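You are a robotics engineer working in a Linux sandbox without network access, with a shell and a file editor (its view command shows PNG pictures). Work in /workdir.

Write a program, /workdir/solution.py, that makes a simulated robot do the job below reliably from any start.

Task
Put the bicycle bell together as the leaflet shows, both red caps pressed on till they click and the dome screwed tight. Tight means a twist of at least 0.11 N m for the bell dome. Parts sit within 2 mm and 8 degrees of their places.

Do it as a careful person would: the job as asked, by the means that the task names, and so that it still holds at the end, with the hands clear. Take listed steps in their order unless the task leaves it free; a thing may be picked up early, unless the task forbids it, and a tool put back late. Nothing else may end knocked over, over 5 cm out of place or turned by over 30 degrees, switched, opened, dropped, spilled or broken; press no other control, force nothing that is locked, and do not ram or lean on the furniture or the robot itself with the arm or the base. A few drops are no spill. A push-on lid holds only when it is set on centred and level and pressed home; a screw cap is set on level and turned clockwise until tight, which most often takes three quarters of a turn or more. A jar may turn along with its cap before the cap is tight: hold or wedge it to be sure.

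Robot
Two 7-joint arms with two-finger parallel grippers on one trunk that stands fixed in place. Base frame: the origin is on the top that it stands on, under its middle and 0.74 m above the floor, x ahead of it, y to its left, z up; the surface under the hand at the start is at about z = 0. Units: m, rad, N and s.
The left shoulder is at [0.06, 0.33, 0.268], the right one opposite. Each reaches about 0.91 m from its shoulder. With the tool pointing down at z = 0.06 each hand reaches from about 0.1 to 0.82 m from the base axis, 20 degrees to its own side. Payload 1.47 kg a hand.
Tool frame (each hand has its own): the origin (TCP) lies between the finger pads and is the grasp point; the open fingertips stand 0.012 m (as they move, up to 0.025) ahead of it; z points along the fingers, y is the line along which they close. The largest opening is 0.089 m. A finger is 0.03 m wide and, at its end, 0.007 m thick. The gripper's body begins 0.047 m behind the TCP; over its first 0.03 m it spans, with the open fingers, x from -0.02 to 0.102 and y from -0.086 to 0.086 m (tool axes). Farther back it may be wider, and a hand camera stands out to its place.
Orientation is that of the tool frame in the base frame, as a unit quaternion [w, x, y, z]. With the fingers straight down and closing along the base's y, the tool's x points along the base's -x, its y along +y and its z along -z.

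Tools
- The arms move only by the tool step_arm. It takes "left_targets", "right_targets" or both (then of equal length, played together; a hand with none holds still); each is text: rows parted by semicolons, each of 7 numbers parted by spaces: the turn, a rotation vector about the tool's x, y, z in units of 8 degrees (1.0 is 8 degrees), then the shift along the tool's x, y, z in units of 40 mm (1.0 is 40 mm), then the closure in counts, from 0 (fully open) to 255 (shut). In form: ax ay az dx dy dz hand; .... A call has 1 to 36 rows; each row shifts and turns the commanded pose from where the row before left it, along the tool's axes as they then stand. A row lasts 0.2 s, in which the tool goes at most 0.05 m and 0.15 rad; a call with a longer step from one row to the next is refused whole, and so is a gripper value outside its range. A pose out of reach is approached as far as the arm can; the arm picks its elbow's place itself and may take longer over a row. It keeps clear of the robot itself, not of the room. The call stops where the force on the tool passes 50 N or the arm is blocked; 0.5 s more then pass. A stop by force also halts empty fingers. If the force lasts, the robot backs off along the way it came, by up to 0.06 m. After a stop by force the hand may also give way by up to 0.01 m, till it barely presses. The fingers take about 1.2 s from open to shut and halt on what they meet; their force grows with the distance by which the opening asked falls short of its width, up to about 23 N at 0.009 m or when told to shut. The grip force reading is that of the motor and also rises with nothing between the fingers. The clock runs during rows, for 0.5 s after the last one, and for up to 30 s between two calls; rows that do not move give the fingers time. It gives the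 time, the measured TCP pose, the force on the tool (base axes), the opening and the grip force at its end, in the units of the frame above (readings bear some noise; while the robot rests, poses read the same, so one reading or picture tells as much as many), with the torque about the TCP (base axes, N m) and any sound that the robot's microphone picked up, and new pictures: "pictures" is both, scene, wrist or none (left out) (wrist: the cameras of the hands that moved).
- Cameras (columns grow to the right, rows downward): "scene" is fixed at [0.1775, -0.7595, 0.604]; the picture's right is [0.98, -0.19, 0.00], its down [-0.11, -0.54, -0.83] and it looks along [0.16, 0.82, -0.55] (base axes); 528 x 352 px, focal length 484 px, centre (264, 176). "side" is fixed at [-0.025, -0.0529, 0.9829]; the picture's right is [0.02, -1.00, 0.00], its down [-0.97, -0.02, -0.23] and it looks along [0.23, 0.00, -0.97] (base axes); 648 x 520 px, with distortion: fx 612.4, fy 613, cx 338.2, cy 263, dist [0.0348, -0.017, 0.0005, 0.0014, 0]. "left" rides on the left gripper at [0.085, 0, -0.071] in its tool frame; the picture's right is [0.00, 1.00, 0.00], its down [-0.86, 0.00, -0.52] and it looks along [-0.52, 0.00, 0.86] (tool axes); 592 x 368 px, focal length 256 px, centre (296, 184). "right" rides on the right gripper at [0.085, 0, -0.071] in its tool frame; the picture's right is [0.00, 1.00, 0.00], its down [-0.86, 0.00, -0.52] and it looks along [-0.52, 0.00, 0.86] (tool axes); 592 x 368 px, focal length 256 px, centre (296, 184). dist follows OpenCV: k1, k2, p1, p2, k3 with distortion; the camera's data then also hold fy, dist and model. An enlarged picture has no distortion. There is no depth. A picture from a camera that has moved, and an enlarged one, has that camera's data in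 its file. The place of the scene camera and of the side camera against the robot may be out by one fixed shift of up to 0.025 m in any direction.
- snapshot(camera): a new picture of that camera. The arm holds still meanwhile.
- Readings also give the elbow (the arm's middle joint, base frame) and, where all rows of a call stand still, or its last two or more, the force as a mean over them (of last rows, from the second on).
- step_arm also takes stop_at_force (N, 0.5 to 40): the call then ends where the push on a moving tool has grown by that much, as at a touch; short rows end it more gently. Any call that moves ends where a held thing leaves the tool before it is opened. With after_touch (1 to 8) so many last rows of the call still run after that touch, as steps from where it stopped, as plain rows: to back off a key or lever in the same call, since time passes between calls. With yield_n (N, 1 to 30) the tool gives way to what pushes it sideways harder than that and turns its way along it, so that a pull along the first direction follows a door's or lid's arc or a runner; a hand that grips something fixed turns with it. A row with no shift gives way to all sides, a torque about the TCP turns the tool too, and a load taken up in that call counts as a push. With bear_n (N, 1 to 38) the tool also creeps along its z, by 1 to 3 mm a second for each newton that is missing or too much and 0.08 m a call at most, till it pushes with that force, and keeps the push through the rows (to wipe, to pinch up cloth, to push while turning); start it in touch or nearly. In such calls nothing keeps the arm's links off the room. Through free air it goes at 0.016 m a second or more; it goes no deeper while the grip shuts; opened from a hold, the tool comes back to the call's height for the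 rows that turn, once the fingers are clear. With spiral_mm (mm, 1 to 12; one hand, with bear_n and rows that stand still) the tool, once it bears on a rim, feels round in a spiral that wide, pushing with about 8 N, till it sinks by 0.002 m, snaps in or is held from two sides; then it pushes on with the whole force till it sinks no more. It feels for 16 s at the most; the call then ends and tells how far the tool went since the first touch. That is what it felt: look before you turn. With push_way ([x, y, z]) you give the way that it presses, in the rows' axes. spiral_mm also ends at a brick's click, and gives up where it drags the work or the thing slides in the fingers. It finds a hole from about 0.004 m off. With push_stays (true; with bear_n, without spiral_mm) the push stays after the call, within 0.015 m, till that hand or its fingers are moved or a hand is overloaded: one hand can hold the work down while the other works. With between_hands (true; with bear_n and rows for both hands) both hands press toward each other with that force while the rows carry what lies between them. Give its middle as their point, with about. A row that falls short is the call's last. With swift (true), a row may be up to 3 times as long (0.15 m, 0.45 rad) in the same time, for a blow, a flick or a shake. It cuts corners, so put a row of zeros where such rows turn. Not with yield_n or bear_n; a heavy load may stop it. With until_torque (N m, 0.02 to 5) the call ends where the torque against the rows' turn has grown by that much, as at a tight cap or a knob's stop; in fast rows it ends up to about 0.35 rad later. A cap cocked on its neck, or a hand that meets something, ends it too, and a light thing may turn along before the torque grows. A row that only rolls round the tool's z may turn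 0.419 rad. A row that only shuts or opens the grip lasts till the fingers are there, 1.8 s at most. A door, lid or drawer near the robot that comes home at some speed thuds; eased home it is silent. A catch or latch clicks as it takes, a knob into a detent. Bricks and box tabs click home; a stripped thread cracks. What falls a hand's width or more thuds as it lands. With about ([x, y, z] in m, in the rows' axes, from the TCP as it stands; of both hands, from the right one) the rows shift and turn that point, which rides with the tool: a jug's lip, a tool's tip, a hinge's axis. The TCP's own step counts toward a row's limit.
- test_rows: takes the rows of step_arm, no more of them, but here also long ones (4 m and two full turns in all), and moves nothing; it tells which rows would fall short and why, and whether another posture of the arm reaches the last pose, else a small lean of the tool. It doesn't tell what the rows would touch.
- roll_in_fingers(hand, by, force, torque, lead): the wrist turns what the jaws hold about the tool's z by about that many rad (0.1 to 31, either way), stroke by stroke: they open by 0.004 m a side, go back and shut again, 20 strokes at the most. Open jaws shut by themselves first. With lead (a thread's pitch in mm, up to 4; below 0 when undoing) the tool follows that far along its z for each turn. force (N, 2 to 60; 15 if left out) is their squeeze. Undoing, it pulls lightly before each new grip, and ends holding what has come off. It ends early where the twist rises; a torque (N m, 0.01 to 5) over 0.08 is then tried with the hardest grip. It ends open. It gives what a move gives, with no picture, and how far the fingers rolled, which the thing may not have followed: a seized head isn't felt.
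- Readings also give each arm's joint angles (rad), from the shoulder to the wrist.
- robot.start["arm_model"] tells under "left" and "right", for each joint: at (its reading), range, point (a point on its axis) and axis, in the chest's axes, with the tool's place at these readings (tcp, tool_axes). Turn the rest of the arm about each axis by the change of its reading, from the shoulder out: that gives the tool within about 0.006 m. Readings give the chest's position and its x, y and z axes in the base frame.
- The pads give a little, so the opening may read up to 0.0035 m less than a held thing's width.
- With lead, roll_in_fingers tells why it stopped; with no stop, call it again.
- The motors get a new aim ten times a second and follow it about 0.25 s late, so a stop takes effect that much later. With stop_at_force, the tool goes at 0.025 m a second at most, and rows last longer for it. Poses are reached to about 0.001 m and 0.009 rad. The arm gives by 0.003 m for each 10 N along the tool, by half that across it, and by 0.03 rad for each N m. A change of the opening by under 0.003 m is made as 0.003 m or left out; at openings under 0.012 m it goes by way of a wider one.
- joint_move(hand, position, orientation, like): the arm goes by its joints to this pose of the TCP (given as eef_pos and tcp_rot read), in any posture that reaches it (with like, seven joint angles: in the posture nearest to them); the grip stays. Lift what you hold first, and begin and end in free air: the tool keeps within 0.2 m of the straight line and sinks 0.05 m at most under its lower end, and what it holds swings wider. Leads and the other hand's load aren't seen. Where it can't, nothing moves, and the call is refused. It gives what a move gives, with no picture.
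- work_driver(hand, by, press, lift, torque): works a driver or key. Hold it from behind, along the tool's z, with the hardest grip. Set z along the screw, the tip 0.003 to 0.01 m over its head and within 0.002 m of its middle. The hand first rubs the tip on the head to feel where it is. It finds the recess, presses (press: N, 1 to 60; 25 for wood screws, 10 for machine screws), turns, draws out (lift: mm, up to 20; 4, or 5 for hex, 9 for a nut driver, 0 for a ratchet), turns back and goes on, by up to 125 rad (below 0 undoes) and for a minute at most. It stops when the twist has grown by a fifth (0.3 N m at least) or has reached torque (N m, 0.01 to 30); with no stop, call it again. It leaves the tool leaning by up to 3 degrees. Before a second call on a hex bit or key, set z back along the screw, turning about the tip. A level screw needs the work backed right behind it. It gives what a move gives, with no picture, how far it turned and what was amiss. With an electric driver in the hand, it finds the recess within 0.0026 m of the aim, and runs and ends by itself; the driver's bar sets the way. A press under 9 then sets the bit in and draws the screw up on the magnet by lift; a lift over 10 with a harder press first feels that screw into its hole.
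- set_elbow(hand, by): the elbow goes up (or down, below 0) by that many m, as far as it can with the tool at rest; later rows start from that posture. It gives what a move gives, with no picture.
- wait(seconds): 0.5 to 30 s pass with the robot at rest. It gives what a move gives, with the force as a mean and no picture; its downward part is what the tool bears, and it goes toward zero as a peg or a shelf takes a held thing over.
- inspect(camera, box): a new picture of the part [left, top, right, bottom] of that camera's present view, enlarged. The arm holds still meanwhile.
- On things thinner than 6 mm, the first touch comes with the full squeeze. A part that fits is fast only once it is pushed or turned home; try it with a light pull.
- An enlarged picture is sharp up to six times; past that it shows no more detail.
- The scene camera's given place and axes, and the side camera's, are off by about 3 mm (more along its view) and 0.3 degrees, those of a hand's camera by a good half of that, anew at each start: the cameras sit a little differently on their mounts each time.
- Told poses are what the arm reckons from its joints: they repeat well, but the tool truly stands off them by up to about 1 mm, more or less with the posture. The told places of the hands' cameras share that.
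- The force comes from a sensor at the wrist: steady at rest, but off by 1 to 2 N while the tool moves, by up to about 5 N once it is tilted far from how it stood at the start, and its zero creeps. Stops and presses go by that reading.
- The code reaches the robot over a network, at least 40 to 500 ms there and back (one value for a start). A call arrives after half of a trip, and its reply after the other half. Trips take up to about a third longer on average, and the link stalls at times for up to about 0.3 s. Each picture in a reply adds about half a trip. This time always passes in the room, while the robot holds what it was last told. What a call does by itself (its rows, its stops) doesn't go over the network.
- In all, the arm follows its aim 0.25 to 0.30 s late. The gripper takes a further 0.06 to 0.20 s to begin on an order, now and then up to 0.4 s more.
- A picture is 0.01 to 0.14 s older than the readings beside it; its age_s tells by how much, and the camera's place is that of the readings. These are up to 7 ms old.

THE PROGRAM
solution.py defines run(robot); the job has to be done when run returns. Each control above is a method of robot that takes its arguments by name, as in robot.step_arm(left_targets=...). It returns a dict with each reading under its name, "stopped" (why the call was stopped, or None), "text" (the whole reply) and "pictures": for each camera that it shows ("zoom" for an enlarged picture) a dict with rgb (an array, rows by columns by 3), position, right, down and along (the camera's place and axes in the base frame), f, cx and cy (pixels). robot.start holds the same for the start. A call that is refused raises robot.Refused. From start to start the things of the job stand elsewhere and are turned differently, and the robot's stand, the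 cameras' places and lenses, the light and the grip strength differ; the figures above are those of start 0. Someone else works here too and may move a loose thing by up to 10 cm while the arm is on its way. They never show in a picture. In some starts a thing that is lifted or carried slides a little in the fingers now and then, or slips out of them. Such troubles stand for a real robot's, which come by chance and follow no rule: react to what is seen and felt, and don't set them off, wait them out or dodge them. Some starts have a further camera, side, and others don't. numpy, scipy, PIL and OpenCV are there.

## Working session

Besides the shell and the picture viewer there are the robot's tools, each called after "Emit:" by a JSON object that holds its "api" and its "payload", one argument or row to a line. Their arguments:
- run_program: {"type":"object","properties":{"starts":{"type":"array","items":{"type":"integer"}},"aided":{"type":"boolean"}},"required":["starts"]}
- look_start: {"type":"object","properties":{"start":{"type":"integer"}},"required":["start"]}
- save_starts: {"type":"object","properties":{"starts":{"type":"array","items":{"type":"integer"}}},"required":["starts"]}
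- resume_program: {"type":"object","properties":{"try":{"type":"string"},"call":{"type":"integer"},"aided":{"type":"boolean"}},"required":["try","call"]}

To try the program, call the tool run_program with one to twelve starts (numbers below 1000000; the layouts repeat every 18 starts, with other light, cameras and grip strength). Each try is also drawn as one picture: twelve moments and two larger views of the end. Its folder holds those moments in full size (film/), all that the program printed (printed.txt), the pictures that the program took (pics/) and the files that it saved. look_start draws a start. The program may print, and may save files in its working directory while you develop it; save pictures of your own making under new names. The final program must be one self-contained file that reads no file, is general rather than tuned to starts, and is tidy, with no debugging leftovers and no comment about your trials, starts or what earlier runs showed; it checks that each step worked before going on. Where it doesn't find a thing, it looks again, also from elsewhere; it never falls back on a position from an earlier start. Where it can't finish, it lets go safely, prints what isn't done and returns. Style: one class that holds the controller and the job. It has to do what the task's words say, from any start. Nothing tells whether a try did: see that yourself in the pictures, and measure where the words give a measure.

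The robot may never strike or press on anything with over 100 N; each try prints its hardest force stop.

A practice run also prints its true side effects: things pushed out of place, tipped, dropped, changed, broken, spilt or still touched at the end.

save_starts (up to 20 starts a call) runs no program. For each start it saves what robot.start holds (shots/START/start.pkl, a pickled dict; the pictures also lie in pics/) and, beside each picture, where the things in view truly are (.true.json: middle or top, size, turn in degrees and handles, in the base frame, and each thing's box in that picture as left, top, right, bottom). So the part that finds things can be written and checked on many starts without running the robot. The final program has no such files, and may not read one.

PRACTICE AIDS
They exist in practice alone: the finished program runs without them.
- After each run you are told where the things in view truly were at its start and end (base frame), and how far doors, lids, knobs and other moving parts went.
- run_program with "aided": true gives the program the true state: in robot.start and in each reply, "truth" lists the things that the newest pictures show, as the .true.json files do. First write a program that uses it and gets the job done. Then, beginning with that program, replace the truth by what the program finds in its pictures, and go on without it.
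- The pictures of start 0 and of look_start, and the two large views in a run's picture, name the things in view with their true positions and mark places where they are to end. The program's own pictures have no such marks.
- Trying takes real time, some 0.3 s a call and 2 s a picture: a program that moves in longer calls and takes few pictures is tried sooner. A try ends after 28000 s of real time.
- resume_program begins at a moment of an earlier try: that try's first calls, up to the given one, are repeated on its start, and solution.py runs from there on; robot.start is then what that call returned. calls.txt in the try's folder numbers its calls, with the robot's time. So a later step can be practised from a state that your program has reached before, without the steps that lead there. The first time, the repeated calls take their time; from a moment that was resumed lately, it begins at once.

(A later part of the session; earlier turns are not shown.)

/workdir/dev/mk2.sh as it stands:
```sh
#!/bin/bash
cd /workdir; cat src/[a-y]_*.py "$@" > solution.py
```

```bash
cd /workdir; cat src/e_job.py | head -230
```

```text
    # ------------------------------------------------------------------------------ picking

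    @staticmethod
    def grips(name, seat):
        """Ways to hold a part that leave the fingers room at its seat, each with a cost."""
        kind = KINDS[name]
        inward = -1 if seat[1, 3] > 0 else 1
        for side in (1, -1):
            lean = -side * inward
            styles = [(7 * lean * (name not in ("rotor", "lever", "dome")), 0)]
            if name != "lever":
                styles += [(11 * sense, pitch * sense) for pitch in (15, 30) for sense in (lean, -lean)[:1 + (name == "dome")]]
            facing = 90 * side + {"gear": 18, "dome": -75}.get(name, 0)
            for offset, pitch in styles:
                tips = hand_pose((-18.3 * (name == "lever"), 0, kind.tips + abs(pitch) / 15), facing, pitch)
                yield abs(pitch) / 8, tips @ shift(offset, 0, -tip_reach(kind.width))

    def work_effort(self, hand, goal, wrist):
        """The effort of working at a pose and above it."""
        return self.effort(hand, goal, wrist) + 0.3 * min(10, self.effort(hand, shift(z=90) @ goal, wrist))

    def postures(self, hand, goal):
        return [(self.work_effort(hand, goal, wrist), wrist) for wrist in WRISTS]

    def pin_of(self, where):
        """The pin of its board on which a part sits, or None if it lies loose."""
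        return next((pin for pin in self.pins if np.hypot(*where[:2, 3] - pin[:2]) < 4 and tilt_of(where) < 10), None)

    def floor(self, name, where):
        """The height that the fingertips must keep above when they take this part."""
        return 0 if self.pin_of(where) else lowest(where, SKINS[name]) + 0.5

    def crowding(self, take, opening, where):
        """The cost of taking a part at this pose for the lack of room round the hand."""
        gap = min(self.clearance(lifted(take, lift), opening, self.pin_of(where)) for lift in (0, 20, 45))
        return max(0, 20 - gap) / 5 + max(0, 3 - gap) if gap >= 1 else np.inf

    def plans(self, name, where, seat):
        """The ways to take a part from `where` straight to its seat."""
        kind, floor, plans = KINDS[name], self.floor(name, where), []
        for awkward, grip in self.grips(name, seat):
            placing = self.known["stand"][0] @ seat @ grip
            at_seat = {(hand, wrist): self.work_effort(hand, placing, wrist) for hand in HANDS for wrist in WRISTS}
            for turn in range(0, 360, kind.period or 24):
                short = max(0, floor - lowest(where @ spin(turn) @ grip, hand_cloud(kind.width)))
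                take = where @ spin(turn) @ shift(z=short) @ grip
                if tilt_of(where) > 60 or short > 3.7 or abs(take[2, 1]) > 0.4:
                    continue
                handicap = awkward + short / 2 + 8 * abs(take[2, 1]) + self.crowding(take, kind.opening, where)
                plans += [Plan(cost + handicap + self.work_effort(hand, take, wrist), hand, wrist, turn,
                               shift(z=short) @ grip, kind.width, kind.opening, True)
                          for (hand, wrist), cost in at_seat.items() if cost < 12 and handicap < np.inf]
        return [plan for plan in plans if plan.cost < 30]

    def holds(self, name, where, facing, lean):
        """The poses, facing and leaning so, in which the fingers can close on a part as it lies,
        each with the width there and a cost for contacts that are askew or near the pads' edges."""
        points = carry(where, SKINS[name])
        low, high = points.min(0), points.max(0)
        corner = 14 * abs(np.sin(np.radians(lean)))
        for offset in range(-28, 29, 4):
            tips = hand_pose((low + high) / 2, facing, lean)
            tips[:3, 3] += offset * spin(facing)[:3, 0]
            tips[2, 3] = max(low[2] + 0.6, high[2] - 22) + corner
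            x, y, z = carry(inverse(tips), points).T
            bite = np.minimum(14.7 - np.abs(x), -0.5 - z)
            if bite.max() < 1:
                continue
            left, right = y[bite > -2.5].min(), y[bite > -2.5].max()
            sides = [(np.abs(y - side) < 0.7) & (bite > 1) for side in (left, right)]
            if all(side.any() for side in sides) and right - left > 3:
                skew = cdist(*(np.column_stack([x, z])[side] for side in sides)).min() / (right - left)
                cost = 20 * skew + max(0, 5 - min(bite[side].max() for side in sides))
                if skew < 1.2:
                    yield cost, tips @ shift(0, (left + right) / 2, -tip_reach(right - left)), round(right - left)

    def releases(self, hand, wrist):
        """For each lean, the easiest poses in which a hand can let go over bare table, with their costs."""
        bare = np.unique(np.round(self.bare / 21), axis=0) * 21
        hemmed = 8 * (1 - (cdist(bare, bare) < 100).sum(1) / 70) + np.abs(bare[:, 0] - 310) / 40
        spots, releases = [], []
        for cost, *spot in sorted(zip(hemmed, *bare.T)):
            if 190 < spot[0] < 420 and len(spots) < 12 and all(np.linalg.norm(spot - other) > 70 for _, other in spots):
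                spots.append((cost, np.array(spot)))
        for lean in (0, 20, 40, 55, 65, 75):
            options = []
            for (cost, spot), facing in product(spots, range(0, 360, 45)):
                goal = hand_pose((*spot, 20), facing, lean) @ shift(z=-25)
                forearm = carry(goal, [(0, 0, -80), (0, 0, -160), (0, 0, -250)])
                if np.all(cdist(forearm[forearm[:, 2] < 140, :2], bare).min(1) < 30) and self.clearance(goal, 30) > 20:
                    options.append((cost + self.work_effort(hand, goal, wrist), goal))
            releases += sorted(options, key=lambda option: option[0])[:3]
        return [(cost, goal) for cost, goal in releases if cost < 20]

    @staticmethod
    def ranked(releases, name, grip, width):
        """The releases for a part in this grip, first those that leave it most nearly upright with the least fall."""
        options = []
        for cost, goal in releases:
            part, hand = lowest(goal @ inverse(grip), SKINS[name]), lowest(goal, hand_cloud(width)) - 1.5
            tilt = tilt_of(goal @ inverse(grip))
            cost += max(15, tilt) / 4 + np.clip(tilt - 70, 0, 30) / 3 + max(0, part - hand) / 5
            options.append((cost, shift(z=-min(part, hand)) @ goal))
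        return sorted(options, key=lambda option: option[0])

    def relays(self, name, where):
        """The ways to take a part that cannot go straight to its seat and to set it down better."""
        plans, releases = [], cache(self.releases)
        for facing, lean in product(range(0, 360, 12), (-30, -15, 0, 15, 30)):
            effort = cache(lambda hand, wrist: self.work_effort(hand, take, wrist))
            for handicap, take, width in self.holds(name, where, facing, lean):
                grip, opening = inverse(where) @ take, width + 9
                handicap += 8 + self.crowding(take, opening, where)
                for hand, wrist in product(HANDS, WRISTS):
                    if handicap < np.inf and effort(hand, wrist) < 12:
                        plans += [Plan(cost + handicap + effort(hand, wrist), hand, wrist, 0, grip, width, opening, False)
                                  for cost, _ in self.ranked(releases(hand, wrist), name, grip, width)[:1]]
        return plans

    @staticmethod
    def style(plan):
        return plan.hand, round(plan.width / 4), round(tilt_of(plan.grip) / 10), plan.direct

    def measure(self, name, views, guess):
        """A part's pose from two views, and how well they show it."""
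        free = 4 if name == "dome" or self.floor(name, guess) else 0.3
        views = [crisp(view) for view in views] if name == "dome" else views
        return cross_sight(views, KINDS[name].shape, [guess], 8, (5, 5, 2, free, free, 10 if KINDS[name].period else 0.1))

    def check_hold(self):
        """Looks where the held part now sits in the fingers."""
        name, kind = self.held.name, KINDS[self.held.name]
        if self.width() < self.held.plan.width / 2:
            self.held, self.last_seen = None, self.tool()[:3, 3]
            if self.width() > 2:
                self.move(width=kind.opening)
            raise Hitch(f"the {name} is not in the fingers")
        if not self.held.plan.direct:
            return
        view = self.look(carry(self.tool() @ self.held.where, (0, 0, 15 * (name == "dome"))), 2 * kind.patch[1] + 12)
        view = crisp(view) if name == "dome" else view
        guess = view["tool"] @ self.held.where
        turns = (0, -6, 6) if name == "gear" else (0,)
        spare = 4 if kind.period else 0.1
        where, share = max((fit([view], kind.shape, guess @ spin(turn), (0.4, 0.4, 0.4, 2, 2, spare)) for turn in turns),
                           key=lambda result: result[1])
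        if share < 0.6 or np.linalg.norm((where - guess)[:3, 3]) > 1:
            tilts = [guess @ spin(turn) @ pose(turn=guess[:3, :3].T @ view["tool"][:3, 1] * tilt)
                     for turn in turns for tilt in (0, -8, 8, -16, 16)]
            where, share = max((where, share), sight(view, kind.shape, tilts, 8, (3, 3, 3, 5, 5, spare)),
                               key=lambda result: result[1])
        else:
            where = slide(view, where, guess, where[:3, 3] - view["camera"][:3, 3])
        if share < 0.4:
            raise Hitch(f"the {name} does not show in the fingers")
        self.held = self.held._replace(where=inverse(view["tool"]) @ where)

    def approach(self, name, where, seat):
        """Brings an open hand over the part by the easiest plan that the arm can follow."""
        plans = self.plans(name, where, seat)
        if not plans or self.setbacks:
            plans += self.relays(name, where)
        centre = carry(where, (0, 0, 15 * (name == "dome")))
        for _ in range(min(len(plans), 16)):
            plan = min(plans, key=lambda other: other.cost + 0.3 * (other.hand != self.hand)
                       + self.setbacks[other.hand, other.wrist] + self.setbacks[self.style(other)])
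            self.use(plan.hand)
            sights = self.hover(where @ spin(plan.turn) @ plan.grip, plan.wrist, 36,
                                centre, 2 * KINDS[name].patch[1] + 14, plan.opening)
            if sights:
                return plan, *sights
            plans = [other for other in plans if other is not plan]
            self.setbacks[plan.hand, plan.wrist] += 0.7
        raise Hitch(f"no hand can get at the {name}")

    def pick(self, name, seat):
        """Takes a part of this kind, if it can in a grip with which it goes onto the seat."""
        guess = self.known[name].pop(0)
        self.last_seen = guess[:3, 3]
        plan, views, way_back = self.approach(name, guess, seat)
        where, share = self.measure(name, views, guess)
        self.setbacks[self.style(plan)] += 1.5
        if share < 0.5:
            raise Hitch(f"the {name} is no longer where it was")
        if tilt_of(where) < 5:
            where = shift(*where[:3, 3]) @ spin(yaw_of(where))
        where = self.settle(name, views[1], where) @ spin(plan.turn)
        take = where @ plan.grip
        low = int(lowest(take, hand_cloud(plan.width)) < self.floor(name, where) + 1)
        aside = shift(*where[:3, 0] * -1.7 * (name == "lever" and plan.direct))
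        if not (self.move(aside @ lifted(take, 32 if name == "dome" else 20), pace=10)
                and self.move(aside @ lifted(take, -3 * low), pace=3 - 1.5 * low, rest=low, stop_at_force=5)):
            if np.linalg.norm((self.tool() - aside @ take)[:3, 3]) > 3:
                self.setbacks[plan.hand, plan.wrist] += 1
                raise Hitch(f"the fingers cannot get round the {name}")
            self.move(lifted(self.aim[self.hand], tip_reach(plan.width) - tip_reach(plan.opening) - 0.5))
        self.move(inverse(aside) @ self.aim[self.hand], width=0)
        self.move(rest=4)
        self.held = Held(name, inverse(self.tool()) @ where, plan)
        self.move(lifted(take, 20), pace=3)
        self.check_hold()
        self.move(*way_back[1:], pace=20)

    def set_down(self):
        """Lowers the held part onto bare table, as nearly upright as the hand can turn it, and lets go."""
        name, where, plan = self.held
        self.rise(self.aim[self.hand][2, 3] + 35 * (self.aim[self.hand][2, 3] < 140))
        for _, goal in self.ranked(self.releases(self.hand, self.wrist()), name, inverse(where), plan.width):
            above = shift(z=20) @ goal
            if self.swing(goal, self.wrist()) and self.in_reach(above, goal) and self.move(above, pace=20):
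                break
        else:
            goal = shift(z=-self.aim[self.hand][2, 3]) @ self.aim[self.hand]
        self.move(goal, pace=1.5, rest=2, stop_at_force=4)
        self.last_seen = (self.tool() @ where)[:3, 3]
        self.held = None
        self.move(width=min(OPEN, plan.width + 30))
        self.move(shift(z=60) @ self.aim[self.hand], pace=10)

    # ------------------------------------------------------------------------------ placing

    def hover_any(self, goal, lift, width=None):
        """Hovers over a pose at the bell and returns both views. Only an empty hand may roll its wrist over."""
        stand = self.known["stand"][0]
        options = sorted((cost + (wrist != self.wrist()), wrist) for cost, wrist in self.postures(self.hand, goal))
        for wrist in [self.wrist()] if self.held else [wrist for cost, wrist in options if cost < np.inf]:
            sights = self.hover(goal, wrist, lift, carry(stand, (0, 0, 8)), 80, width)
            if sights:
                return sights[0]
        self.setbacks[self.hand, self.wrist()] += 3
```

```bash
cd /workdir; cat src/e_job.py | tail -n +231
```

```text
        raise Hitch("the hand cannot get to the bell")

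    def locate_stand(self, views):
        """Measures the stand anew, as the working hand sees it in its present posture."""
        views = [{**view, "screens": view["screens"] + self.assembly()[1:]} for view in views]
        before = self.known["stand"][0]
        stand, share = cross_sight(views, STAND, [before], 5, (3, 3, 3, 0.1, 0.1, 1))
        if share > 0.5:
            stand = slide(views[1], stand, (stand + before) / 2, (0, 0, 1))
            self.known["stand"] = [shift(*stand[:3, 3]) @ spin(yaw_of(stand))]
        return self.known["stand"][0]

    def fitted_turn(self, name, view):
        """How far the lever or the rotor stands turned from its seat."""
        shape, seat = KINDS[name].shape, self.known["stand"][0] @ dict(STEPS)[name]
        view = {**view, "screens": view["screens"] + [pair for pair in self.assembly() if pair[0] is not shape]}
        where, share = sight(view, shape, [seat @ spin(turn) for turn in range(-42, 43, 6)], 1, (0.5, 0.5, 0.5, 2, 2, 5))
        if share < 0.5:
            raise Hitch(f"the {name} does not show on the bell")
        return yaw_of(inverse(seat) @ where)

    def hold_for(self, place):
        """The hand's pose that brings the held part to this place."""
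        goal = place @ inverse(self.held.where)
        if self.held.name in ("lever", "rotor"):
            return goal
        return place @ spin(wrap(yaw_of(self.aim[self.hand]) - yaw_of(goal))) @ inverse(self.held.where)

    def insert(self, place):
        """Lowers the held part onto its pin; where it lands on top of that, it tries again close by."""
        entry = KINDS[self.held.name].entry
        nearby = sorted(product(np.arange(-2, 3) * 0.9, repeat=2), key=lambda xy: np.hypot(xy[0], 1.6 * xy[1]))
        for offset in nearby:
            goal = shift(*(spin(yaw_of(self.tool()))[:3, :2] @ offset)) @ self.hold_for(place)
            if self.move(shift(z=entry + 3) @ goal, pace=8, stop_at_force=8):
                self.move(shift(z=-0.5) @ goal, pace=1, rest=2, stop_at_force=7)
            self.check_hold()
            if (self.tool() @ self.held.where)[2, 3] - place[2, 3] < min(3.5, 0.7 * entry):
                return
            self.move(shift(z=3) @ self.aim[self.hand])
        raise Hitch(f"the {self.held.name} does not go on")

    def upright_grip(self, name, seat):
        """The upright grip on a fitted part that suits the working hand best."""
        grips = [grip for cost, grip in self.grips(name, seat) if cost == 0]
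        return min(grips, key=lambda grip: min(self.postures(self.hand, self.known["stand"][0] @ seat @ grip)))

    def clicked(self):
        return "snap" in self.sounds or "click" in self.sounds

    def press_cap(self, seat):
        """Presses on top of a cap with shut fingers, keeping them from wandering; tells whether it has clicked."""
        push = seat @ shift(z=-KINDS["cap"].tips) @ self.upright_grip("cap", seat)
        if not self.clicked():
            views = self.hover_any(self.known["stand"][0] @ push, 25, 0)
            start = self.locate_stand(views) @ spin(self.fitted_turn("rotor", views[0])) @ push
            radial = np.cross(start[:3, 1], (0, 0, 1))
            self.move(shift(z=3) @ start, pace=8, stop_at_force=8)
            self.move(start, pace=1, rest=2)
            while not self.clicked() and self.force()[2] < PRESS and start[2, 3] - self.aim[self.hand][2, 3] < 22:
                drift = (inverse(start) @ self.tool())[1, 3]
                ease = 0.15 * (self.force() @ radial) * radial - 0.7 * drift * start[:3, 1]
                if not self.move(shift(*ease[:2], -1.5) @ self.aim[self.hand], pace=0.75, rest=2):
                    break
            self.move(start, shift(z=6) @ start, pace=1.5)
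        return self.clicked()

    def screw_dome(self, place):
        """Turns the dome down its thread in quarter turns, with the fingers clear of the lever;
        tells whether it got tight."""
        kind = KINDS["dome"]
        first = yaw_of(place) + 43 + 180 * (abs(wrap(yaw_of(self.tool()) - yaw_of(place))) > 90)
        centre = (self.tool() @ self.held.where)[:3, 3]
        grip, sweep, idle, snug = shift(*-centre) @ self.aim[self.hand], 45, self.twist(), False

        def hand_at(turn):
            return shift(*centre) @ spin(-turn) @ grip

        for stroke in range(1, 28):
            if not snug:
                snug = not self.move(*map(hand_at, np.arange(7.5, sweep + 1, 7.5)), until_torque=0.07)
            turn = wrap(yaw_of(grip) - yaw_of(self.aim[self.hand]))
            while turn < sweep - 1:
                turn += 1.5
                self.move(hand_at(turn), rest=2)
                if self.twist() - idle >= TIGHT:
                    return True
            snug = self.twist() - idle > 0.05
            centre = np.r_[centre[:2] + 0.1 * self.force()[:2], place[2, 3] - min(THREAD, 0.2 * stroke)]
            grip, sweep = hand_pose((0, 0, kind.tips + tip_reach(kind.width)), first), 90
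            self.held = None
            self.move(width=kind.opening - 2)
            self.move(hand_at(0))
            idle = self.twist()
            self.move(width=0)
        return False

    @staticmethod
    def is_at(where, place):
        return np.linalg.norm((where - place)[:3, 3]) < 3 and tilt_of(where) < 12

    def seated(self, name, seat):
        """Whether a part is seen at its seat, from where the hand is or else from a little farther off."""
        kind, place = KINDS[name], self.known["stand"][0] @ seat @ shift(z=-THREAD * (name == "dome"))
        for _ in range(3):
            view = self.look(carry(place, (0, 0, 15 * (name == "dome"))), 2 * kind.patch[1] + 20)
            view = crisp(view) if name == "dome" else {**view, "screens": view["screens"] + self.assembly()[1:]}
            guesses = [place @ spin(turn) for turn in ((0, -6, 6, -12, 12) if kind.period else (0,))]
            where, share = sight(view, kind.shape, guesses, 4, (1, 1, 1, 3, 3, 10 if kind.period else 0.1))
            P("SEATED", name, vec(inverse(place) @ where), round(share, 2))
            if share > 0.55 and self.is_at(where, place):
                return True
            self.move(shift(z=20) @ self.aim[self.hand] @ shift(x=-20), rest=1)
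        return False

    def let_go(self, name, lift=0):
        """Opens the fingers round a part, after a lift that gives them room, and draws them up clear of it."""
        self.held, self.last_seen = None, self.tool()[:3, 3]
        self.move(shift(z=lift) @ self.aim[self.hand], rest=1)
        self.move(width=KINDS[name].opening)
        self.move(shift(z=KINDS[name].entry + 22) @ self.aim[self.hand], pace=8, rest=1)

    def place(self, name, seat):
        """Brings the held part onto its seat, fastens it if it is to be fastened, and lets go."""
        views = self.hover_any(self.known["stand"][0] @ seat @ inverse(self.held.where), KINDS[name].entry + 22)
        self.check_hold()
        for view in views:
            view["screens"].append((KINDS[name].shape, view["tool"] @ self.held.where))
        stand = self.locate_stand(views)
        turn = self.fitted_turn("rotor", views[0]) if name in ("ring", "cap") else 0
        self.insert(stand @ spin(turn) @ seat)
        tight = name == "dome" and self.screw_dome(stand @ seat)
        self.let_go(name, {"lever": 3.5, "dome": 0}.get(name, 1))
        if name == "dome" and not tight:
            raise Hitch("the dome does not get tight")
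        if not self.seated(name, seat):
            raise (DeadEnd if tight else Hitch)(f"the {name} does not sit on its seat")

    def straighten(self, name, handle, seat):
        """Tells whether the lever or the rotor stands straight; if it does not, turns it back by a handle."""
        pivot, grip = dict(STEPS)[name], shift(z=3.5 * (name == "lever")) @ self.upright_grip(handle, seat)
        views = self.hover_any(self.known["stand"][0] @ seat @ grip, 30, KINDS[handle].opening)
        stand, turn = self.locate_stand(views), self.fitted_turn(name, views[0])
        P("TURN", name, turn)
        if abs(turn) < 3.5:
            return True
        way = [stand @ pivot @ spin(angle) @ inverse(pivot) @ seat @ grip for angle in np.linspace(turn, 0, 4)]
        self.move(shift(z=15) @ way[0], pace=10)
        if self.move(way[0], pace=2, stop_at_force=6):
            self.move(width=0)
            self.move(*way[1:], pace=1, rest=2)
        self.let_go(handle)
        return False

    # ------------------------------------------------------------------------------ the whole job

    def fit_part(self, name, seat):
        """Takes a part to its seat and tells whether it is there. A lost part is first looked for,
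        and one that lies awkwardly is only set down better."""
        if len(self.known[name]) < [other for other, _ in STEPS[len(self.fitted):]].count(name):
            if name != "dome" and np.hypot(*(self.tool() - self.known["stand"][0])[:2, 3]) < 50:
                self.rise(self.known["stand"][0][2, 3] + 70)
                if self.seated(name, seat):
                    return True
            self.find(name, self.last_seen)
        self.pick(name, seat)
        if not self.held.plan.direct:
            self.set_down()
            return False
        self.place(name, seat)
        return True

    def persist(self, times, step, *arguments):
        """Repeats a step until it tells that it has worked, and ends each attempt with an empty hand."""
        self.setbacks, self.letdowns = Counter(), []
        for _ in range(times):
            try:
                if step(*arguments):
                    return True
            except Hitch as hitch:
                print(f"Hitch: {hitch}.")
                self.letdowns.append(self.last_seen[:2])
                P("HITCH", hitch)
            with suppress(Hitch):
                if self.held:
                    self.set_down()
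        return False

    def run(self):
        undone = [name for name, _ in STEPS]
        try:
            for self.hand in ("right", "left"):
                self.rise(400)
                self.park()
                self.table += table_ends(self.look())
            self.survey()
            for name, seat in STEPS:
                if name == "dome":
                    for part, handle, place in (("rotor", *self.fitted[-1]), ("lever", *STEPS[0])):
                        if not self.persist(6, self.straighten, part, handle, place):
                            undone.append(f"straightening the {part}")
                self.sounds, self.last_seen = "", self.known["stand"][0][:3, 3]
                if not self.persist(20, self.fit_part, name, seat):
                    raise DeadEnd(f"the {name} could not be fitted")
                self.fitted.append((name, seat))
                if name == "cap" and not self.persist(4, self.press_cap, seat):
                    raise DeadEnd("the cap does not click")
                undone.remove(name)
        except (Hitch, DeadEnd) as reason:
            print(f"Stopped: {reason}.")
        self.park()
        print(f"Not done: {', '.join(undone)}." if undone else "The bell is put together.")
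```

```bash
cd /workdir; cp -r src src_v4; dev/mk2.sh dev/dbg.py; python3 -c "import ast;ast.parse(open('solution.py').read())"; python3 -m pyflakes solution.py 2>/dev/null | head; cat dev/rec.py; cat dev/summ.py
```

```text
import sys,glob,re
for f in sorted(glob.glob(f'/workdir/runs/{int(sys.argv[1]):03d}_start*/trace.txt')):
    if len(sys.argv)>2 and f.split('start')[-1].split('/')[0] not in sys.argv[2:]: continue
    out=[]; miss=0
    for l in open(f).read().split('\n'):
        N=lambda s:','.join(str(round(float(x))) for x in s.split())
        if l.startswith('DROPPED'): out.append('\n  DROP '+l.split()[1]+' @'+N(l[l.index('[')+1:l.index(']')]))
        elif l.startswith('   EXAMINE'):
            if l.endswith('none'): out.append('?')
            else:
                m=re.search(r' (v\d+)-\d+ \[(.*?)\] yaw \S+ tilt (\S+) low (\S+)',l); out.append(f'<{m.group(1)} {N(m.group(2))} t{m.group(3)} l{float(m.group(4)):.0f}>')
        elif l.startswith('RELEASE'): out.append('rel('+'/'.join(l.split()[-5::2])+')')
        elif l.startswith('HITCH') and 'test' not in l: out.append('H:'+re.sub(r'the |lever |gear |rotor |ring |cap |dome ','',l[6:]+' ').strip().replace(' ','_')[:22])
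        elif l.startswith('SEATED') and float(l.split()[-1])>.55: out.append('OK'+l.split()[1][0])
        elif 'Error' in l: out.append(l[:150])
    s=' '.join(out); s=re.sub(r'(\? ){2,}',lambda m:f'?x{len(m.group(0))//2} ',s+' ')
    s=re.sub(r'((?:<[^>]*> )?H:\S+ )((?:(?:<[^>]*> )?H:(?:no_hand|is_no)\S+ |\? |\?x\d+ ){3,})',lambda m:m.group(1)+f'...x{m.group(2).count("H:")} ',s)
    print(f.split('/')[-2][4:],s)
import sys,glob,re
for f in sorted(glob.glob(f'/workdir/runs/{int(sys.argv[1]):03d}_start*/trace.txt')):
    L=open(f).read().split('\n'); out=[]; cur=None; minq=(9,'')
    for i,l in enumerate(L):
        if l.startswith('== place'): cur=[l.split()[2],0]; out.append(cur)
        if l.startswith('== pick') or l.startswith('SEATED'): cur=None
        if cur and l.startswith('   fit ') and not L[i-1].startswith('   fit '): cur[1]+=1
    snaps=[re.search(r'F \[(.*?)\]',l).group(1).split()[2] for l in L if 'heard: snap' in l and 'F [' in l]
    other=[l[l.index('heard'):][:30] for l in L if 'heard' in l and 'snap' not in l]
    k=[i for i,l in enumerate(L) if l.startswith('SEATED dome')]
    tz=[re.search(r'Tz (\S+)',l).group(1) for l in L[k[0]-9:k[0]-4] if 'Tz' in l] if k else ''
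    qs={}
    for l in L:
        m=re.match(r'   (cross_sight|fit) (\w+) .* q (\S+)',l)
        if m and m.group(2)!='fingers' and m.groups()[:2]!=('fit','gear'): qs[m.group(2)]=min(qs.get(m.group(2),9),float(m.group(3)))
    sq=[(l.split()[1],l.split()[-1]) for l in L if l.startswith('SEATED') and float(l.split()[-1])<.68]
    print(f.split('/')[-2][4:],'tries',[n-1 for _,n in out],'snap',snaps,other,'Tz',tz,'\n    minq',{k:v for k,v in qs.items() if v<.66},'seat',sq,'turn',[round(float(l.split()[-1])) for l in L if l.startswith('TURN')],'refused',sum('refused' in l for l in L),'noreach',sum('no reach' in l for l in L),'press',[l[l.index('hardest'):][:60] for l in L if 'hardest' in l][:2],[l[6:] for l in L if l.startswith('HITCH')])
```

Emit:
{"api": "run_program", "payload": {
  "starts": [402,404,405]
}}

```text
start 402: the program ran to its end; ended at 1354 s after 358 calls; force stops 0; side effects: none; picture: runs/032_start402/film.png
truly, at the start (base frame, m): thumb lever middle [0.22, 0.178, 0.027], turned -67.0 degrees; white gear middle [0.162, 0.155, 0.025], turned -67.0 degrees; yellow striker rotor middle [0.118, 0.136, 0.029], turned -67.0 degrees; brass striker ring middle [0.212, -0.09, 0.024], turned -95.0 degrees; brass striker ring middle [0.207, -0.141, 0.024], turned -95.0 degrees; red peg cap middle [0.166, -0.085, 0.024], turned -95.0 degrees; red peg cap middle [0.162, -0.137, 0.024], turned -95.0 degrees; bell dome middle [0.327, 0.011, 0.015], turned 28.0 degrees; bell leaflet middle [0.515, -0.049, 0.133], turned -83.0 degrees; rusty sprocket middle [0.293, -0.272, 0.026], turned -90.0 degrees; black sprocket middle [0.217, -0.236, 0.026], turned -90.0 degrees; dome board middle [0.226, -0.117, 0.013], turned -95.0 degrees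; red knurled ring middle [0.293, -0.352, 0.026], turned -90.0 degrees; gold sprocket middle [0.217, -0.312, 0.026], turned -90.0 degrees; gear board middle [0.173, 0.16, 0.014], turned -67.0 degrees; sprocket board middle [0.255, -0.312, 0.014], turned -90.0 degrees
truly, at the end (base frame, m): thumb lever middle [0.043, 0.036, 0.018], turned -89.0 degrees; white gear middle [0.161, 0.155, 0.025], turned -67.0 degrees; yellow striker rotor middle [0.117, 0.136, 0.029], turned -67.0 degrees; brass striker ring middle [0.212, -0.09, 0.024], turned -95.0 degrees; brass striker ring middle [0.207, -0.141, 0.024], turned -95.0 degrees; red peg cap middle [0.166, -0.085, 0.024], turned -95.0 degrees; red peg cap middle [0.162, -0.137, 0.024], turned -95.0 degrees; bell dome middle [0.327, 0.011, 0.015], turned 28.0 degrees
Stopped: the lever is not to be seen where a hand can get at it.
Not done: lever, gear, rotor, ring, ring, cap, cap, dome.

start 404: the program ran to its end; ended at 2616 s after 919 calls; force stops 1, the hardest at 59 N; side effects: none; picture: runs/032_start404/film.png
truly, at the start (base frame, m): thumb lever middle [0.272, 0.08, 0.027], turned -105.0 degrees; white gear middle [0.214, 0.098, 0.025], turned -105.0 degrees; yellow striker rotor middle [0.167, 0.111, 0.029], turned -105.0 degrees; brass striker ring middle [0.255, -0.161, 0.024], turned -67.0 degrees; brass striker ring middle [0.276, -0.209, 0.024], turned -67.0 degrees; red peg cap middle [0.213, -0.179, 0.024], turned -67.0 degrees; red peg cap middle [0.233, -0.227, 0.024], turned -67.0 degrees; bell dome middle [0.066, -0.088, 0.015], turned -78.0 degrees; bell leaflet middle [0.545, 0.011, 0.133], turned -79.0 degrees; rusty sprocket middle [0.293, -0.372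, 0.026], turned -90.0 degrees; gear board middle [0.225, 0.095, 0.014], turned -105.0 degrees; black sprocket middle [0.217, -0.336, 0.026], turned -90.0 degrees; red knurled ring middle [0.293, -0.452, 0.026], turned -90.0 degrees; dome board middle [0.28, -0.179, 0.013], turned -67.0 degrees; gold sprocket middle [0.217, -0.412, 0.026], turned -90.0 degrees; sprocket board middle [0.255, -0.412, 0.014], turned -90.0 degrees
truly, at the end (base frame, m): 
Stopped: the gear could not be fitted.
Not done: gear, rotor, ring, ring, cap, cap, dome.

start 405: the program ran to its end; ended at 1344 s after 445 calls; force stops 0; side effects: none; picture: runs/032_start405/film.png
truly, at the start (base frame, m): thumb lever middle [0.267, 0.194, 0.027], turned -108.0 degrees; white gear middle [0.21, 0.214, 0.025], turned -108.0 degrees; yellow striker rotor middle [0.164, 0.229, 0.029], turned -108.0 degrees; brass striker ring middle [0.224, -0.082, 0.024], turned -86.0 degrees; brass striker ring middle [0.228, -0.134, 0.024], turned -86.0 degrees; red peg cap middle [0.179, -0.085, 0.024], turned -86.0 degrees; red peg cap middle [0.182, -0.137, 0.024], turned -86.0 degrees; bell dome middle [0.308, 0.013, 0.015], turned -158.0 degrees; bell leaflet middle [0.51, 0.048, 0.133], turned -79.0 degrees; dome board middle [0.242, -0.106, 0.013], turned -86.0 degrees; rusty sprocket middle [0.293, -0.272, 0.026], turned -90.0 degrees; black sprocket middle [0.217, -0.236, 0.026], turned -90.0 degrees; gear board middle [0.221, 0.211, 0.014], turned -108.0 degrees; gold sprocket middle [0.217, -0.312, 0.026], turned -90.0 degrees; red knurled ring middle [0.293, -0.352, 0.026], turned -90.0 degrees; sprocket board middle [0.255, -0.312, 0.014], turned -90.0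 degrees
truly, at the end (base frame, m): thumb lever middle [0.212, 0.036, 0.08], turned -90.0 degrees; white gear middle [0.304, -0.033, 0.005], turned 89.0 degrees; yellow striker rotor middle [0.164, 0.229, 0.029], turned -108.0 degrees; brass striker ring middle [0.224, -0.082, 0.024], turned -86.0 degrees; brass striker ring middle [0.228, -0.134, 0.024], turned -86.0 degrees; red peg cap middle [0.179, -0.085, 0.024], turned -86.0 degrees; red peg cap middle [0.182, -0.137, 0.024], turned -86.0 degrees; bell dome middle [0.308, 0.013, 0.015], turned -158.0 degrees
Stopped: the gear is not to be seen where a hand can get at it.
Not done: gear, rotor, ring, ring, cap, cap, dome.
```

```bash
cd /workdir; python3 dev/rec.py 32
```

```text
start402 H:has_slipped_out_of_fin <v27 221,180,30 t1 l22> 
  DROP lever @193,23,181 ?x11 <v66 43,38,20 t91 l-0> H:is_no_longer_where_it_ ...x1 
start404 
  DROP lever @199,-60,180 ?x9 <v53 144,4,9 t1 l1> 
  DROP lever @204,-25,189 ?x8 <v81 49,57,3 t162 l1> H:is_not_in_fingers ...x3 <v185 50,59,3 t161 l1> rel(55/110/3) <v190 318,316,22 t91 l1> rel(40/59/3) <v195 331,376,9 t3 l1> OKl 
  DROP gear @222,96,85 <v209 176,31,1 t177 l1> H:has_slipped_out_of_fin <v214 180,33,1 t177 l1> H:has_slipped_out_of_fin <v219 178,29,1 t177 l1> H:fingers_cannot_get_rou <v224 178,29,1 t177 l1> H:has_slipped_out_of_fin <v229 175,25,1 t177 l1> rel(65/85/18) <v234 323,384,11 t32 l1> H:is_not_in_fingers <v239 325,377,11 t31 l1> 
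  DROP gear @271,351,144 ?x9 <v259 187,239,2 t174 l1> rel(65/90/13) <v264 319,419,1 t178 l1> H:is_not_in_fingers <v269 325,425,1 t177 l1> H:has_slipped_out_of_fin H:right_hand_cannot_get_ H:right_hand_cannot_get_ H:right_hand_cannot_get_ H:right_hand_cannot_get_ H:right_hand_cannot_get_ H:right_hand_cannot_get_ H:right_hand_cannot_get_ H:right_hand_cannot_get_ H:right_hand_cannot_get_ H:right_hand_cannot_get_ H:right_hand_cannot_get_ H:right_hand_cannot_get_ H:right_hand_cannot_get_ H:right_hand_cannot_get_ H:right_hand_cannot_get_ H:right_hand_cannot_get_ H:right_hand_cannot_get_ H:right_hand_cannot_get_ H:right_hand_cannot_get_ H:right_hand_cannot_get_ H:right_hand_cannot_get_ 
start405 
  DROP lever @246,186,132 <v26 232,107,5 t176 l0> rel(55/91/0) <v31 251,523,5 t90 l0> H:has_slipped_out_of_fin <v36 359,332,21 t91 l0> H:has_slipped_out_of_fin <v41 365,194,8 t2 l0> rel(0/1/0) ?x4 <v51 309,394,8 t2 l0> 
  DROP lever @296,411,96 <v57 309,409,8 t2 l0> OKl 
  DROP gear @238,18,148 <v75 305,-35,1 t176 l0> H:is_no_longer_where_it_ <v80 305,-35,1 t177 l0> H:fingers_cannot_get_rou <v85 305,-35,1 t176 l0> H:fingers_cannot_get_rou <v90 305,-35,1 t177 l0> H:fingers_cannot_get_rou ?x24 <v127 304,-36,1 t178 l0> ?x8 <v141 307,-32,10 t2 l0> ?x4 
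```

```bash
cd /workdir; for f in runs/0{1,2,3}*_start*/trace.txt; do grep -n -m3 -H "left the tool" $f | cut -c1-210; done | sed 's/runs\///; s/\/trace.txt//' | awk '{print}' | tail -50
```

```text
018_start5:211:265 move r [235.8 -27.5 112.4] -92 err [-1.7  0.3 -1.7] F [-1.6  0.4 -0.4] Tz 0.00 w 0.0 [ -67  -28  112  121 -147  -52  -62] FAIL  stopped in row 2 (right hand): the held thing le
018_start9:72:71 move l [218.7 211.6  70. ] 162 err [-11.5  -0.3  12.7] F [-0.2  0.1  0.1] Tz -0.01 w 0.0 [ -43   -6   74  152 -169  -30    4] FAIL  stopped in row 3 (left hand): the held thing l
022_start10:44:52 move l [234.  611.6  71.3] 92 err [ 0.2 -0.3  4. ] F [-0.1  0.1  0.1] Tz -0.01 w 0.0 [-52  -8  -7 157  -2  31  35] FAIL  stopped in row 6 (left hand): the held thing left the to
022_start13:263:357 move l [195.7 450.4 145. ] 67 err [ -6.2 -18.5  13.3] F [ 0.5 -0.3 -0.5] Tz 0.00 w 15.6 [  28  -41  -48  159  144  -58 -103] FAIL  heard: thud stopped in row 6 (left hand): th
029_start217:336:538 move l [130.4 -25.7 140. ] -165 err [ 0.3  0.1 54.8] F [0.2 0.3 0.3] Tz 0.00 w 0.0 [ 71  -6   8 150   1  35 -87] FAIL  stopped in row 2 (left hand): the held thing left the t
031_start404:380:1138 move l [119.   32.3  31.2] 14 err [-0.4  0.7 -2.3] F [-0.   0.4 -1.1] Tz -0.02 w 0.0 [ -80  -41  127  133 -115  -65 -171] FAIL  hardest press of base, trunk or arm so far: 2
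```

```bash
cd /workdir; ls runs | sed 's/_start/ /' | awk '{a[$1]=a[$1]" "$2} END{for(k in a) print k, a[k]}' | sort; for f in runs/*_start*/trace.txt; do grep -n -m3 -H -E "slipped|not in the fingers" $f | cut -c1-150; done | sed 's/runs\///; s/\/trace.txt//' | grep -v -E "^03[12]" | tail -40
```

```text
002  2
003  2
005  0
006  0
007  0
008  0
009  3
010  18 31
011  109 112 114 117 118 121 123 125
012  13
013  0
014  0 2
015  0
016  0
017  2
018  0 1 10 13 15 4 5 6 7 9
019  0
020  0 2 4 9
021  0
022  0 1 10 13 15 4
023  0
024  0 1 10 13 3 4
025  0 1 12 14 17 4
026  0 10 12 13 14 3 4 9
027  200 203 204 205 206 209 213 214 217 226 229 233
028  200 203 205 206 217 229
029  200 217
030  203 205 206 229 301 302 303 304
031  400 401 402 403 404 405
032  402 404 405
022_start10:58:    raise Hitch(f"the {name} is not in the fingers")
022_start10:59:<run_path>.Hitch: the lever is not in the fingers
022_start13:285:    raise Hitch(f"the {name} is not in the fingers")
022_start13:286:<run_path>.Hitch: the dome is not in the fingers
024_start10:126:HITCH the lever has slipped out of the fingers
024_start13:59:HITCH the lever has slipped out of the fingers
024_start3:40:HITCH the lever has slipped out of the fingers
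025_start12:335:HITCH the cap has slipped out of the fingers
027_start200:41:HITCH the lever has slipped out of the fingers
027_start203:74:HITCH the gear has slipped out of the fingers
027_start203:146:HITCH the rotor has slipped out of the fingers
027_start206:83:HITCH the lever has slipped out of the fingers
027_start217:46:HITCH the lever has slipped out of the fingers
027_start229:43:HITCH the lever has slipped out of the fingers
029_start217:335:HITCH the dome is not in the fingers
030_start206:130:HITCH the rotor has slipped out of the fingers
030_start302:311:HITCH the dome has slipped out of the fingers
030_start302:332:HITCH the dome has slipped out of the fingers
```

```bash
cd /workdir; grep -n -B6 -A3 -m1 "slipped" runs/032_start402/trace.txt | cut -c1-260; echo; grep -n -B8 -A3 -m1 "slipped" runs/030_start206/trace.txt | cut -c1-260
```

```text
37-41 move l [201.7 176.3  84.4] -77 err [-0.6  0.1  0.3] F [-0.   0.2 -0. ] Tz 0.00 w 12.9  
38-   cross_sight lever v[24, 25] at [220.56 180.39  26.49] yaw 13.3 tilt 0.2 q 0.80 d [ 0.88 -0.31  1.12 -0.02 -0.03  0.14]
39-43 move l [201.1 175.8  69.5] -77 err [ 0.1  0.  -0.2] F [0.1 0.2 0.2] Tz 0.01 w 12.9  
40-45 move l [201.1 175.8  49.5] -77 err [-0.1 -0.1 -0.2] F [ 0.  -0.1 -0.2] Tz 0.00 w 12.9  
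41-46 move l [202.8 176.1  49.5] -77 err [-0.3 -0.6  0.1] F [-0.   0.   0.5] Tz 0.00 w 4.4  
42-48 move l [202.8 176.1  49.5] -77 err [-0.3 -0.5  0.1] F [-0.   0.1  0.6] Tz 0.01 w 4.4  
43:HITCH the lever has slipped out of the fingers
44-51 move l [202.8 176.4 140. ] -77 err [-0.3  1.  -0.5] F [0.1 0.2 0. ] Tz 0.01 w 0.0  
45-52 move l [202.8 176.4 140. ] -77 err [-0.2  0.9 -0.3] F [0.1 0.2 0. ] Tz 0.00 w 0.0  
46-53 move l [202.8 176.4 190. ] -77 err [-0.2 -0.  -0.1] F [-0.1  0.2  0.4] Tz -0.01 w 0.0  

122-145 move r [167.8 110.6  71.2] 75 err [-0.   0.2  0.2] F [ 0.1  0.5 -0.2] Tz -0.01 w 21.3  
123-147 move r [167.8 110.6  51.2] 75 err [-0.4  0.2 -0.1] F [ 0.3  0.3 -0.4] Tz 0.00 w 21.3  
124-148 move r [167.9 110.6  51.1] 75 err [-0.4  0.  -0.5] F [ 0.1  0.2 -0.5] Tz 0.00 w 11.9  
125-150 move r [167.9 110.6  51.1] 75 err [-0.3  0.  -0.5] F [ 0.1  0.2 -0.6] Tz 0.00 w 11.9  
126-153 move r [167.8 110.6  71.2] 75 err [-0.1 -0.4  0.3] F [ 0.1 -0.1 -0. ] Tz 0.00 w 11.9  
127-   fit rotor v[41] at [167.55 110.67  54.26] yaw -15.3 tilt 0.2 q 0.85 d [ 0.06 -0.44  0.58 -0.39  0.05 -0.02]
128-155 move r [150.   42.8 146.9] 75 err [ 0.1 -0.1  0.3] F [0.3 0.1 0.1] Tz -0.01 w 11.9  
129-== place rotor [ -0.2   -0.01  16.55 127.25 127.13   0.51]
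130:HITCH the rotor has slipped out of the fingers
131-160 swing r [ 300. -370.  520.] 0 err [-0.3  0.3 -0.1] F [ 0.2  0.2 -0.2] Tz 0.00 w 0.0 [ -9 -31   0  95   0 116  -9]  
132-161 move l [300. 370. 520.] 0 err [ 0.1  0.1 -0. ] F [-0.2 -0.2  0.1] Tz 0.00 w 0.0  
133-163 swing l [340. 133. 320.] -0 err [-0.  -0.3  0.6] F [ 0.1 -0.4  0.1] Tz -0.01 w 0.0 [ 24 -36  12 136   0  69  34]  
```

```bash
cd /workdir; n=$(grep -n "DROPPED gear" runs/032_start405/trace.txt | head -1 | cut -d: -f1); tail -n +$n runs/032_start405/trace.txt | grep -v -E "swing|   sight|refused" | cut -c1-230 | head -70
```

```text
DROPPED gear [238.  18. 148.]
HITCH test drop
SEATED gear [-0.21 -0.67 -0.55 -0.67  1.08 11.74] 0.19
722 move r [231.5  36.7 168.1] -72 err [-0.5  0.4 -0.2] F [-0.4 -0.8 -0.3] Tz 0.01 w 26.5   hardest press of base, trunk or arm so far: 48 N stops so far: 2
SEATED gear [-2.54  0.53  1.08 -1.9  -1.88 -0.78] 0.18
724 move r [225.2  55.7 188.2] -72 err [-0.5 -0.1 -0.4] F [-0.2 -0.7 -0.4] Tz 0.01 w 26.5   hardest press of base, trunk or arm so far: 48 N stops so far: 2
SEATED gear [-5.14  2.24  1.64 -6.32 -0.15 -4.88] 0.14
726 move r [219.   74.8 208.3] -72 err [ 0.6 -0.3  0.5] F [-0.3 -0.6 -0.7] Tz 0.00 w 26.5   hardest press of base, trunk or arm so far: 48 N stops so far: 2
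731 move l [300. 370. 520.] 0 err [-0.1 -0.4  0.2] F [ 0.3 -0.2 -0.2] Tz 0.00 w 0.0   hardest press of base, trunk or arm so far: 48 N stops so far: 2
744 move l [340.  207.9 320. ] -0 err [ 0.1 -0.4  0.7] F [ 0.4  0.1 -0.1] Tz 0.00 w 0.0   hardest press of base, trunk or arm so far: 48 N stops so far: 2
   EXAMINE gear [310. -32.  20.] v75-76 [305.06 -35.24   0.81] yaw 179 tilt 176 low 0.2
== pick gear
   plans 0 0.1s []
   relays 32 29.0s [(65.1, 'r', 0, 21, 'lean', 15), (65.4, 'r', 0, 21, 'lean', 15)]
779 move r [247.7 -62.8 145. ] 96 err [-0.5 -0.1  0.3] F [ 0.4 -0.  -0.8] Tz 0.01 w 30.4   hardest press of base, trunk or arm so far: 48 N stops so far: 2
782 move r [305.3 -36.6  64.5] 96 err [-0.2  0.5  0.2] F [ 0.3  0.9 -1. ] Tz -0.03 w 30.4   hardest press of base, trunk or arm so far: 48 N stops so far: 2
   cross_sight gear v[77, 78] at [304.12 -32.4   -0.41] yaw 179.2 tilt 179.8 q 0.49 d [ 0.95  2.9   1.09 -3.17 -1.78  0.17]
HITCH the gear is no longer where it was
784 move r [305.3 -36.6 140. ] 96 err [-0.8  0.5 -0.4] F [ 0.6  0.7 -0.9] Tz -0.02 w 30.4   hardest press of base, trunk or arm so far: 48 N stops so far: 2
785 move r [305.3 -36.6 190. ] 96 err [-0.2 -0.   0.2] F [ 0.3  0.7 -0.6] Tz -0.03 w 30.4   hardest press of base, trunk or arm so far: 48 N stops so far: 2
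788 move l [300. 370. 520.] 0 err [ 0.4 -0.3  0.4] F [ 0.2 -0.  -0.5] Tz 0.00 w 0.0   hardest press of base, trunk or arm so far: 48 N stops so far: 2
800 move l [340.  154.8 320. ] 0 err [-0.3 -0.2  0.1] F [ 0.5  0.1 -0.6] Tz 0.01 w 0.0   hardest press of base, trunk or arm so far: 48 N stops so far: 2
   EXAMINE gear [308. -33.  20.] v80-81 [304.99 -35.25   0.76] yaw -163 tilt 177 low 0.2
== pick gear
   plans 0 0.1s []
   relays 24 27.9s [(65.0, 'r', 0, 21, 'lean', 15), (65.3, 'r', 0, 21, 'lean', 15)]
836 move r [247.6 -62.8 145. ] 96 err [-0.3 -0.8  0.3] F [ 0.5  0.6 -1.1] Tz -0.01 w 30.4   hardest press of base, trunk or arm so far: 48 N stops so far: 2
839 move r [305.2 -36.6  64.5] 96 err [-0.6  0.3  0.5] F [ 0.2  0.7 -1.2] Tz -0.01 w 30.4   hardest press of base, trunk or arm so far: 48 N stops so far: 2
   cross_sight gear v[82, 83] at [304.27 -32.7   -1.03] yaw -162.9 tilt 179.8 q 0.52 d [-0.15  2.72  1.67 -2.26 -2.45  0.24]
840 move r [302.9 -34.5  47.8] 95 err [-0.5  0.  -0.1] F [ 0.2  0.5 -1.4] Tz -0.01 w 30.4   hardest press of base, trunk or arm so far: 48 N stops so far: 2
844 move r [303.7 -34.4  24.8] 95 err [-1.3  0.3 -7.6] F [ 0.9  0.5 -1.5] Tz -0.02 w 30.4 [ 23  13  30 139 -25  41 -22] FAIL  hardest press of base, trunk or arm so far: 48 N stops so far: 2 stopped in row 13 (right hand): touch
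HITCH the fingers cannot get round the gear
845 move r [303.4 -34.5 140. ] 95 err [-0.5 -0.7 -0.1] F [ 0.4  0.7 -0.9] Tz -0.02 w 30.4   hardest press of base, trunk or arm so far: 48 N stops so far: 2
846 move r [303.5 -34.5 190. ] 95 err [-0.3 -0.7 -0.7] F [ 0.5  0.5 -0.9] Tz -0.01 w 30.4   hardest press of base, trunk or arm so far: 48 N stops so far: 2
849 move l [300. 370. 520.] 0 err [ 0.2 -0.2  0.4] F [ 0.2 -0.  -0.1] Tz 0.00 w 0.0   hardest press of base, trunk or arm so far: 48 N stops so far: 2
862 move l [340.  154.8 320. ] 0 err [ 0.3 -0.   0.9] F [ 0.2  0.3 -0.2] Tz 0.01 w 0.0   hardest press of base, trunk or arm so far: 48 N stops so far: 2
   EXAMINE gear [308. -33.  20.] v85-86 [305.05 -35.22   0.8 ] yaw -1 tilt 176 low 0.2
== pick gear
   plans 0 0.1s []
   relays 24 27.8s [(65.2, 'r', 0, 21, 'lean', 15), (65.5, 'r', 0, 21, 'lean', 15)]
897 move r [247.7 -62.8 145. ] 96 err [-0.4  0.3 -0.1] F [ 0.4  0.8 -1. ] Tz -0.03 w 30.4   hardest press of base, trunk or arm so far: 48 N stops so far: 2
900 move r [305.3 -36.6  64.5] 96 err [-0.6  0.1 -0. ] F [ 0.5  0.4 -1. ] Tz -0.01 w 30.4   hardest press of base, trunk or arm so far: 48 N stops so far: 2
   cross_sight gear v[87, 88] at [304.31 -32.39  -0.38] yaw -0.9 tilt 179.8 q 0.51 d [-0.74 -2.88  1.05  2.92  1.96  0.17]
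901 move r [302.7 -34.8  47.8] 95 err [-0.1  0.3  0.2] F [ 0.5  0.4 -1.3] Tz 0.00 w 30.4   hardest press of base, trunk or arm so far: 48 N stops so far: 2
905 move r [303.7 -34.7  24.8] 95 err [-1.7  0.5 -8. ] F [ 0.9  0.6 -1.6] Tz -0.02 w 30.4 [ 24  12  30 139 -25  41 -21] FAIL  hardest press of base, trunk or arm so far: 48 N stops so far: 2 stopped in row 12 (right hand): touch
HITCH the fingers cannot get round the gear
906 move r [303.3 -34.7 140. ] 95 err [-0.2  0.5 -0.3] F [ 0.9  0.7 -0.9] Tz -0.03 w 30.4   hardest press of base, trunk or arm so far: 48 N stops so far: 2
907 move r [303.4 -34.7 190. ] 95 err [ 0.3  0.1 -1. ] F [ 0.4  0.5 -0.9] Tz -0.01 w 30.4   hardest press of base, trunk or arm so far: 48 N stops so far: 2
910 move l [300. 370. 520.] 0 err [ 0.  -0.7  0.8] F [ 0.2  0.1 -0.1] Tz -0.01 w 0.0   hardest press of base, trunk or arm so far: 48 N stops so far: 2
923 move l [340.  154.8 320. ] 0 err [-0.2 -0.1  0.6] F [ 0.2 -0.1 -0.2] Tz 0.00 w 0.0   hardest press of base, trunk or arm so far: 48 N stops so far: 2
   EXAMINE gear [308. -34.  20.] v90-91 [304.96 -35.26   0.79] yaw -163 tilt 177 low 0.2
== pick gear
   plans 0 0.2s []
   relays 32 31.0s [(65.0, 'r', 0, 21, 'lean', 15), (65.3, 'r', 0, 21, 'lean', 15)]
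973 move l [307.3 -56.5 145. ] 96 err [-0.3  0.5  0.3] F [-0.4  0.1 -0.1] Tz 0.00 w 29.9   hardest press of base, trunk or arm so far: 48 N stops so far: 2
975 move l [305.2 -36.6  64.5] 96 err [-0.2 -0.2 -0. ] F [-0.2  0.2  0.1] Tz 0.00 w 29.9   hardest press of base, trunk or arm so far: 48 N stops so far: 2
   cross_sight gear v[92, 93] at [305.46 -34.83  -0.71] yaw -162.4 tilt 179.4 q 0.52 d [-0.67  0.33  1.46 -1.98 -2.51 -0.16]
977 move l [304.  -36.7  47.9] 96 err [-0.3  0.2 -0.2] F [-0.2 -0.2 -0.3] Tz 0.01 w 29.9   hardest press of base, trunk or arm so far: 48 N stops so far: 2
980 move l [304.8 -36.6  24.9] 96 err [-2.9  0.1 -8.7] F [-0.1 -0.1 -0.8] Tz 0.00 w 29.9 [ 93  15 -33 143  43  16 117] FAIL  hardest press of base, trunk or arm so far: 48 N stops so far: 2 stopped in row 13 (left hand): touch
HITCH the fingers cannot get round the gear
982 move l [304.5 -36.6 140. ] 96 err [-0.7  0.1  0.6] F [-0.  -0.1 -0.2] Tz 0.00 w 29.9   hardest press of base, trunk or arm so far: 48 N stops so far: 2
984 move l [304.6 -36.6 140. ] 96 err [-0.5  0.   0.7] F [-0.  -0.2 -0.2] Tz 0.00 w 0.0   hardest press of base, trunk or arm so far: 48 N stops so far: 2
985 move l [304.6 -36.6 190. ] 96 err [-0.2 -0.4  0.4] F [-0.3  0.1 -0.2] Tz 0.00 w 0.0   hardest press of base, trunk or arm so far: 48 N stops so far: 2
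   EXAMINE gear [260. -15.  20.] v95-95 none
   EXAMINE gear [296.   3.  20.] v96-96 none
   EXAMINE gear [264.  32.  97.] v97-97 none
   EXAMINE gear [324.   5.  20.] v98-98 none
   EXAMINE gear [426. -45.  20.] v99-99 none
1030 move l [340.   54.7 320. ] 0 err [-0.2  0.2  0.3] F [ 0.2  0.  -0.5] Tz 0.00 w 0.0   hardest press of base, trunk or arm so far: 48 N stops so far: 2
1045 move l [440.  -25.3 370. ] -0 err [0.4 0.7 0.4] F [ 0.2  0.1 -0.3] Tz 0.00 w 0.0   hardest press of base, trunk or arm so far: 48 N stops so far: 2
```

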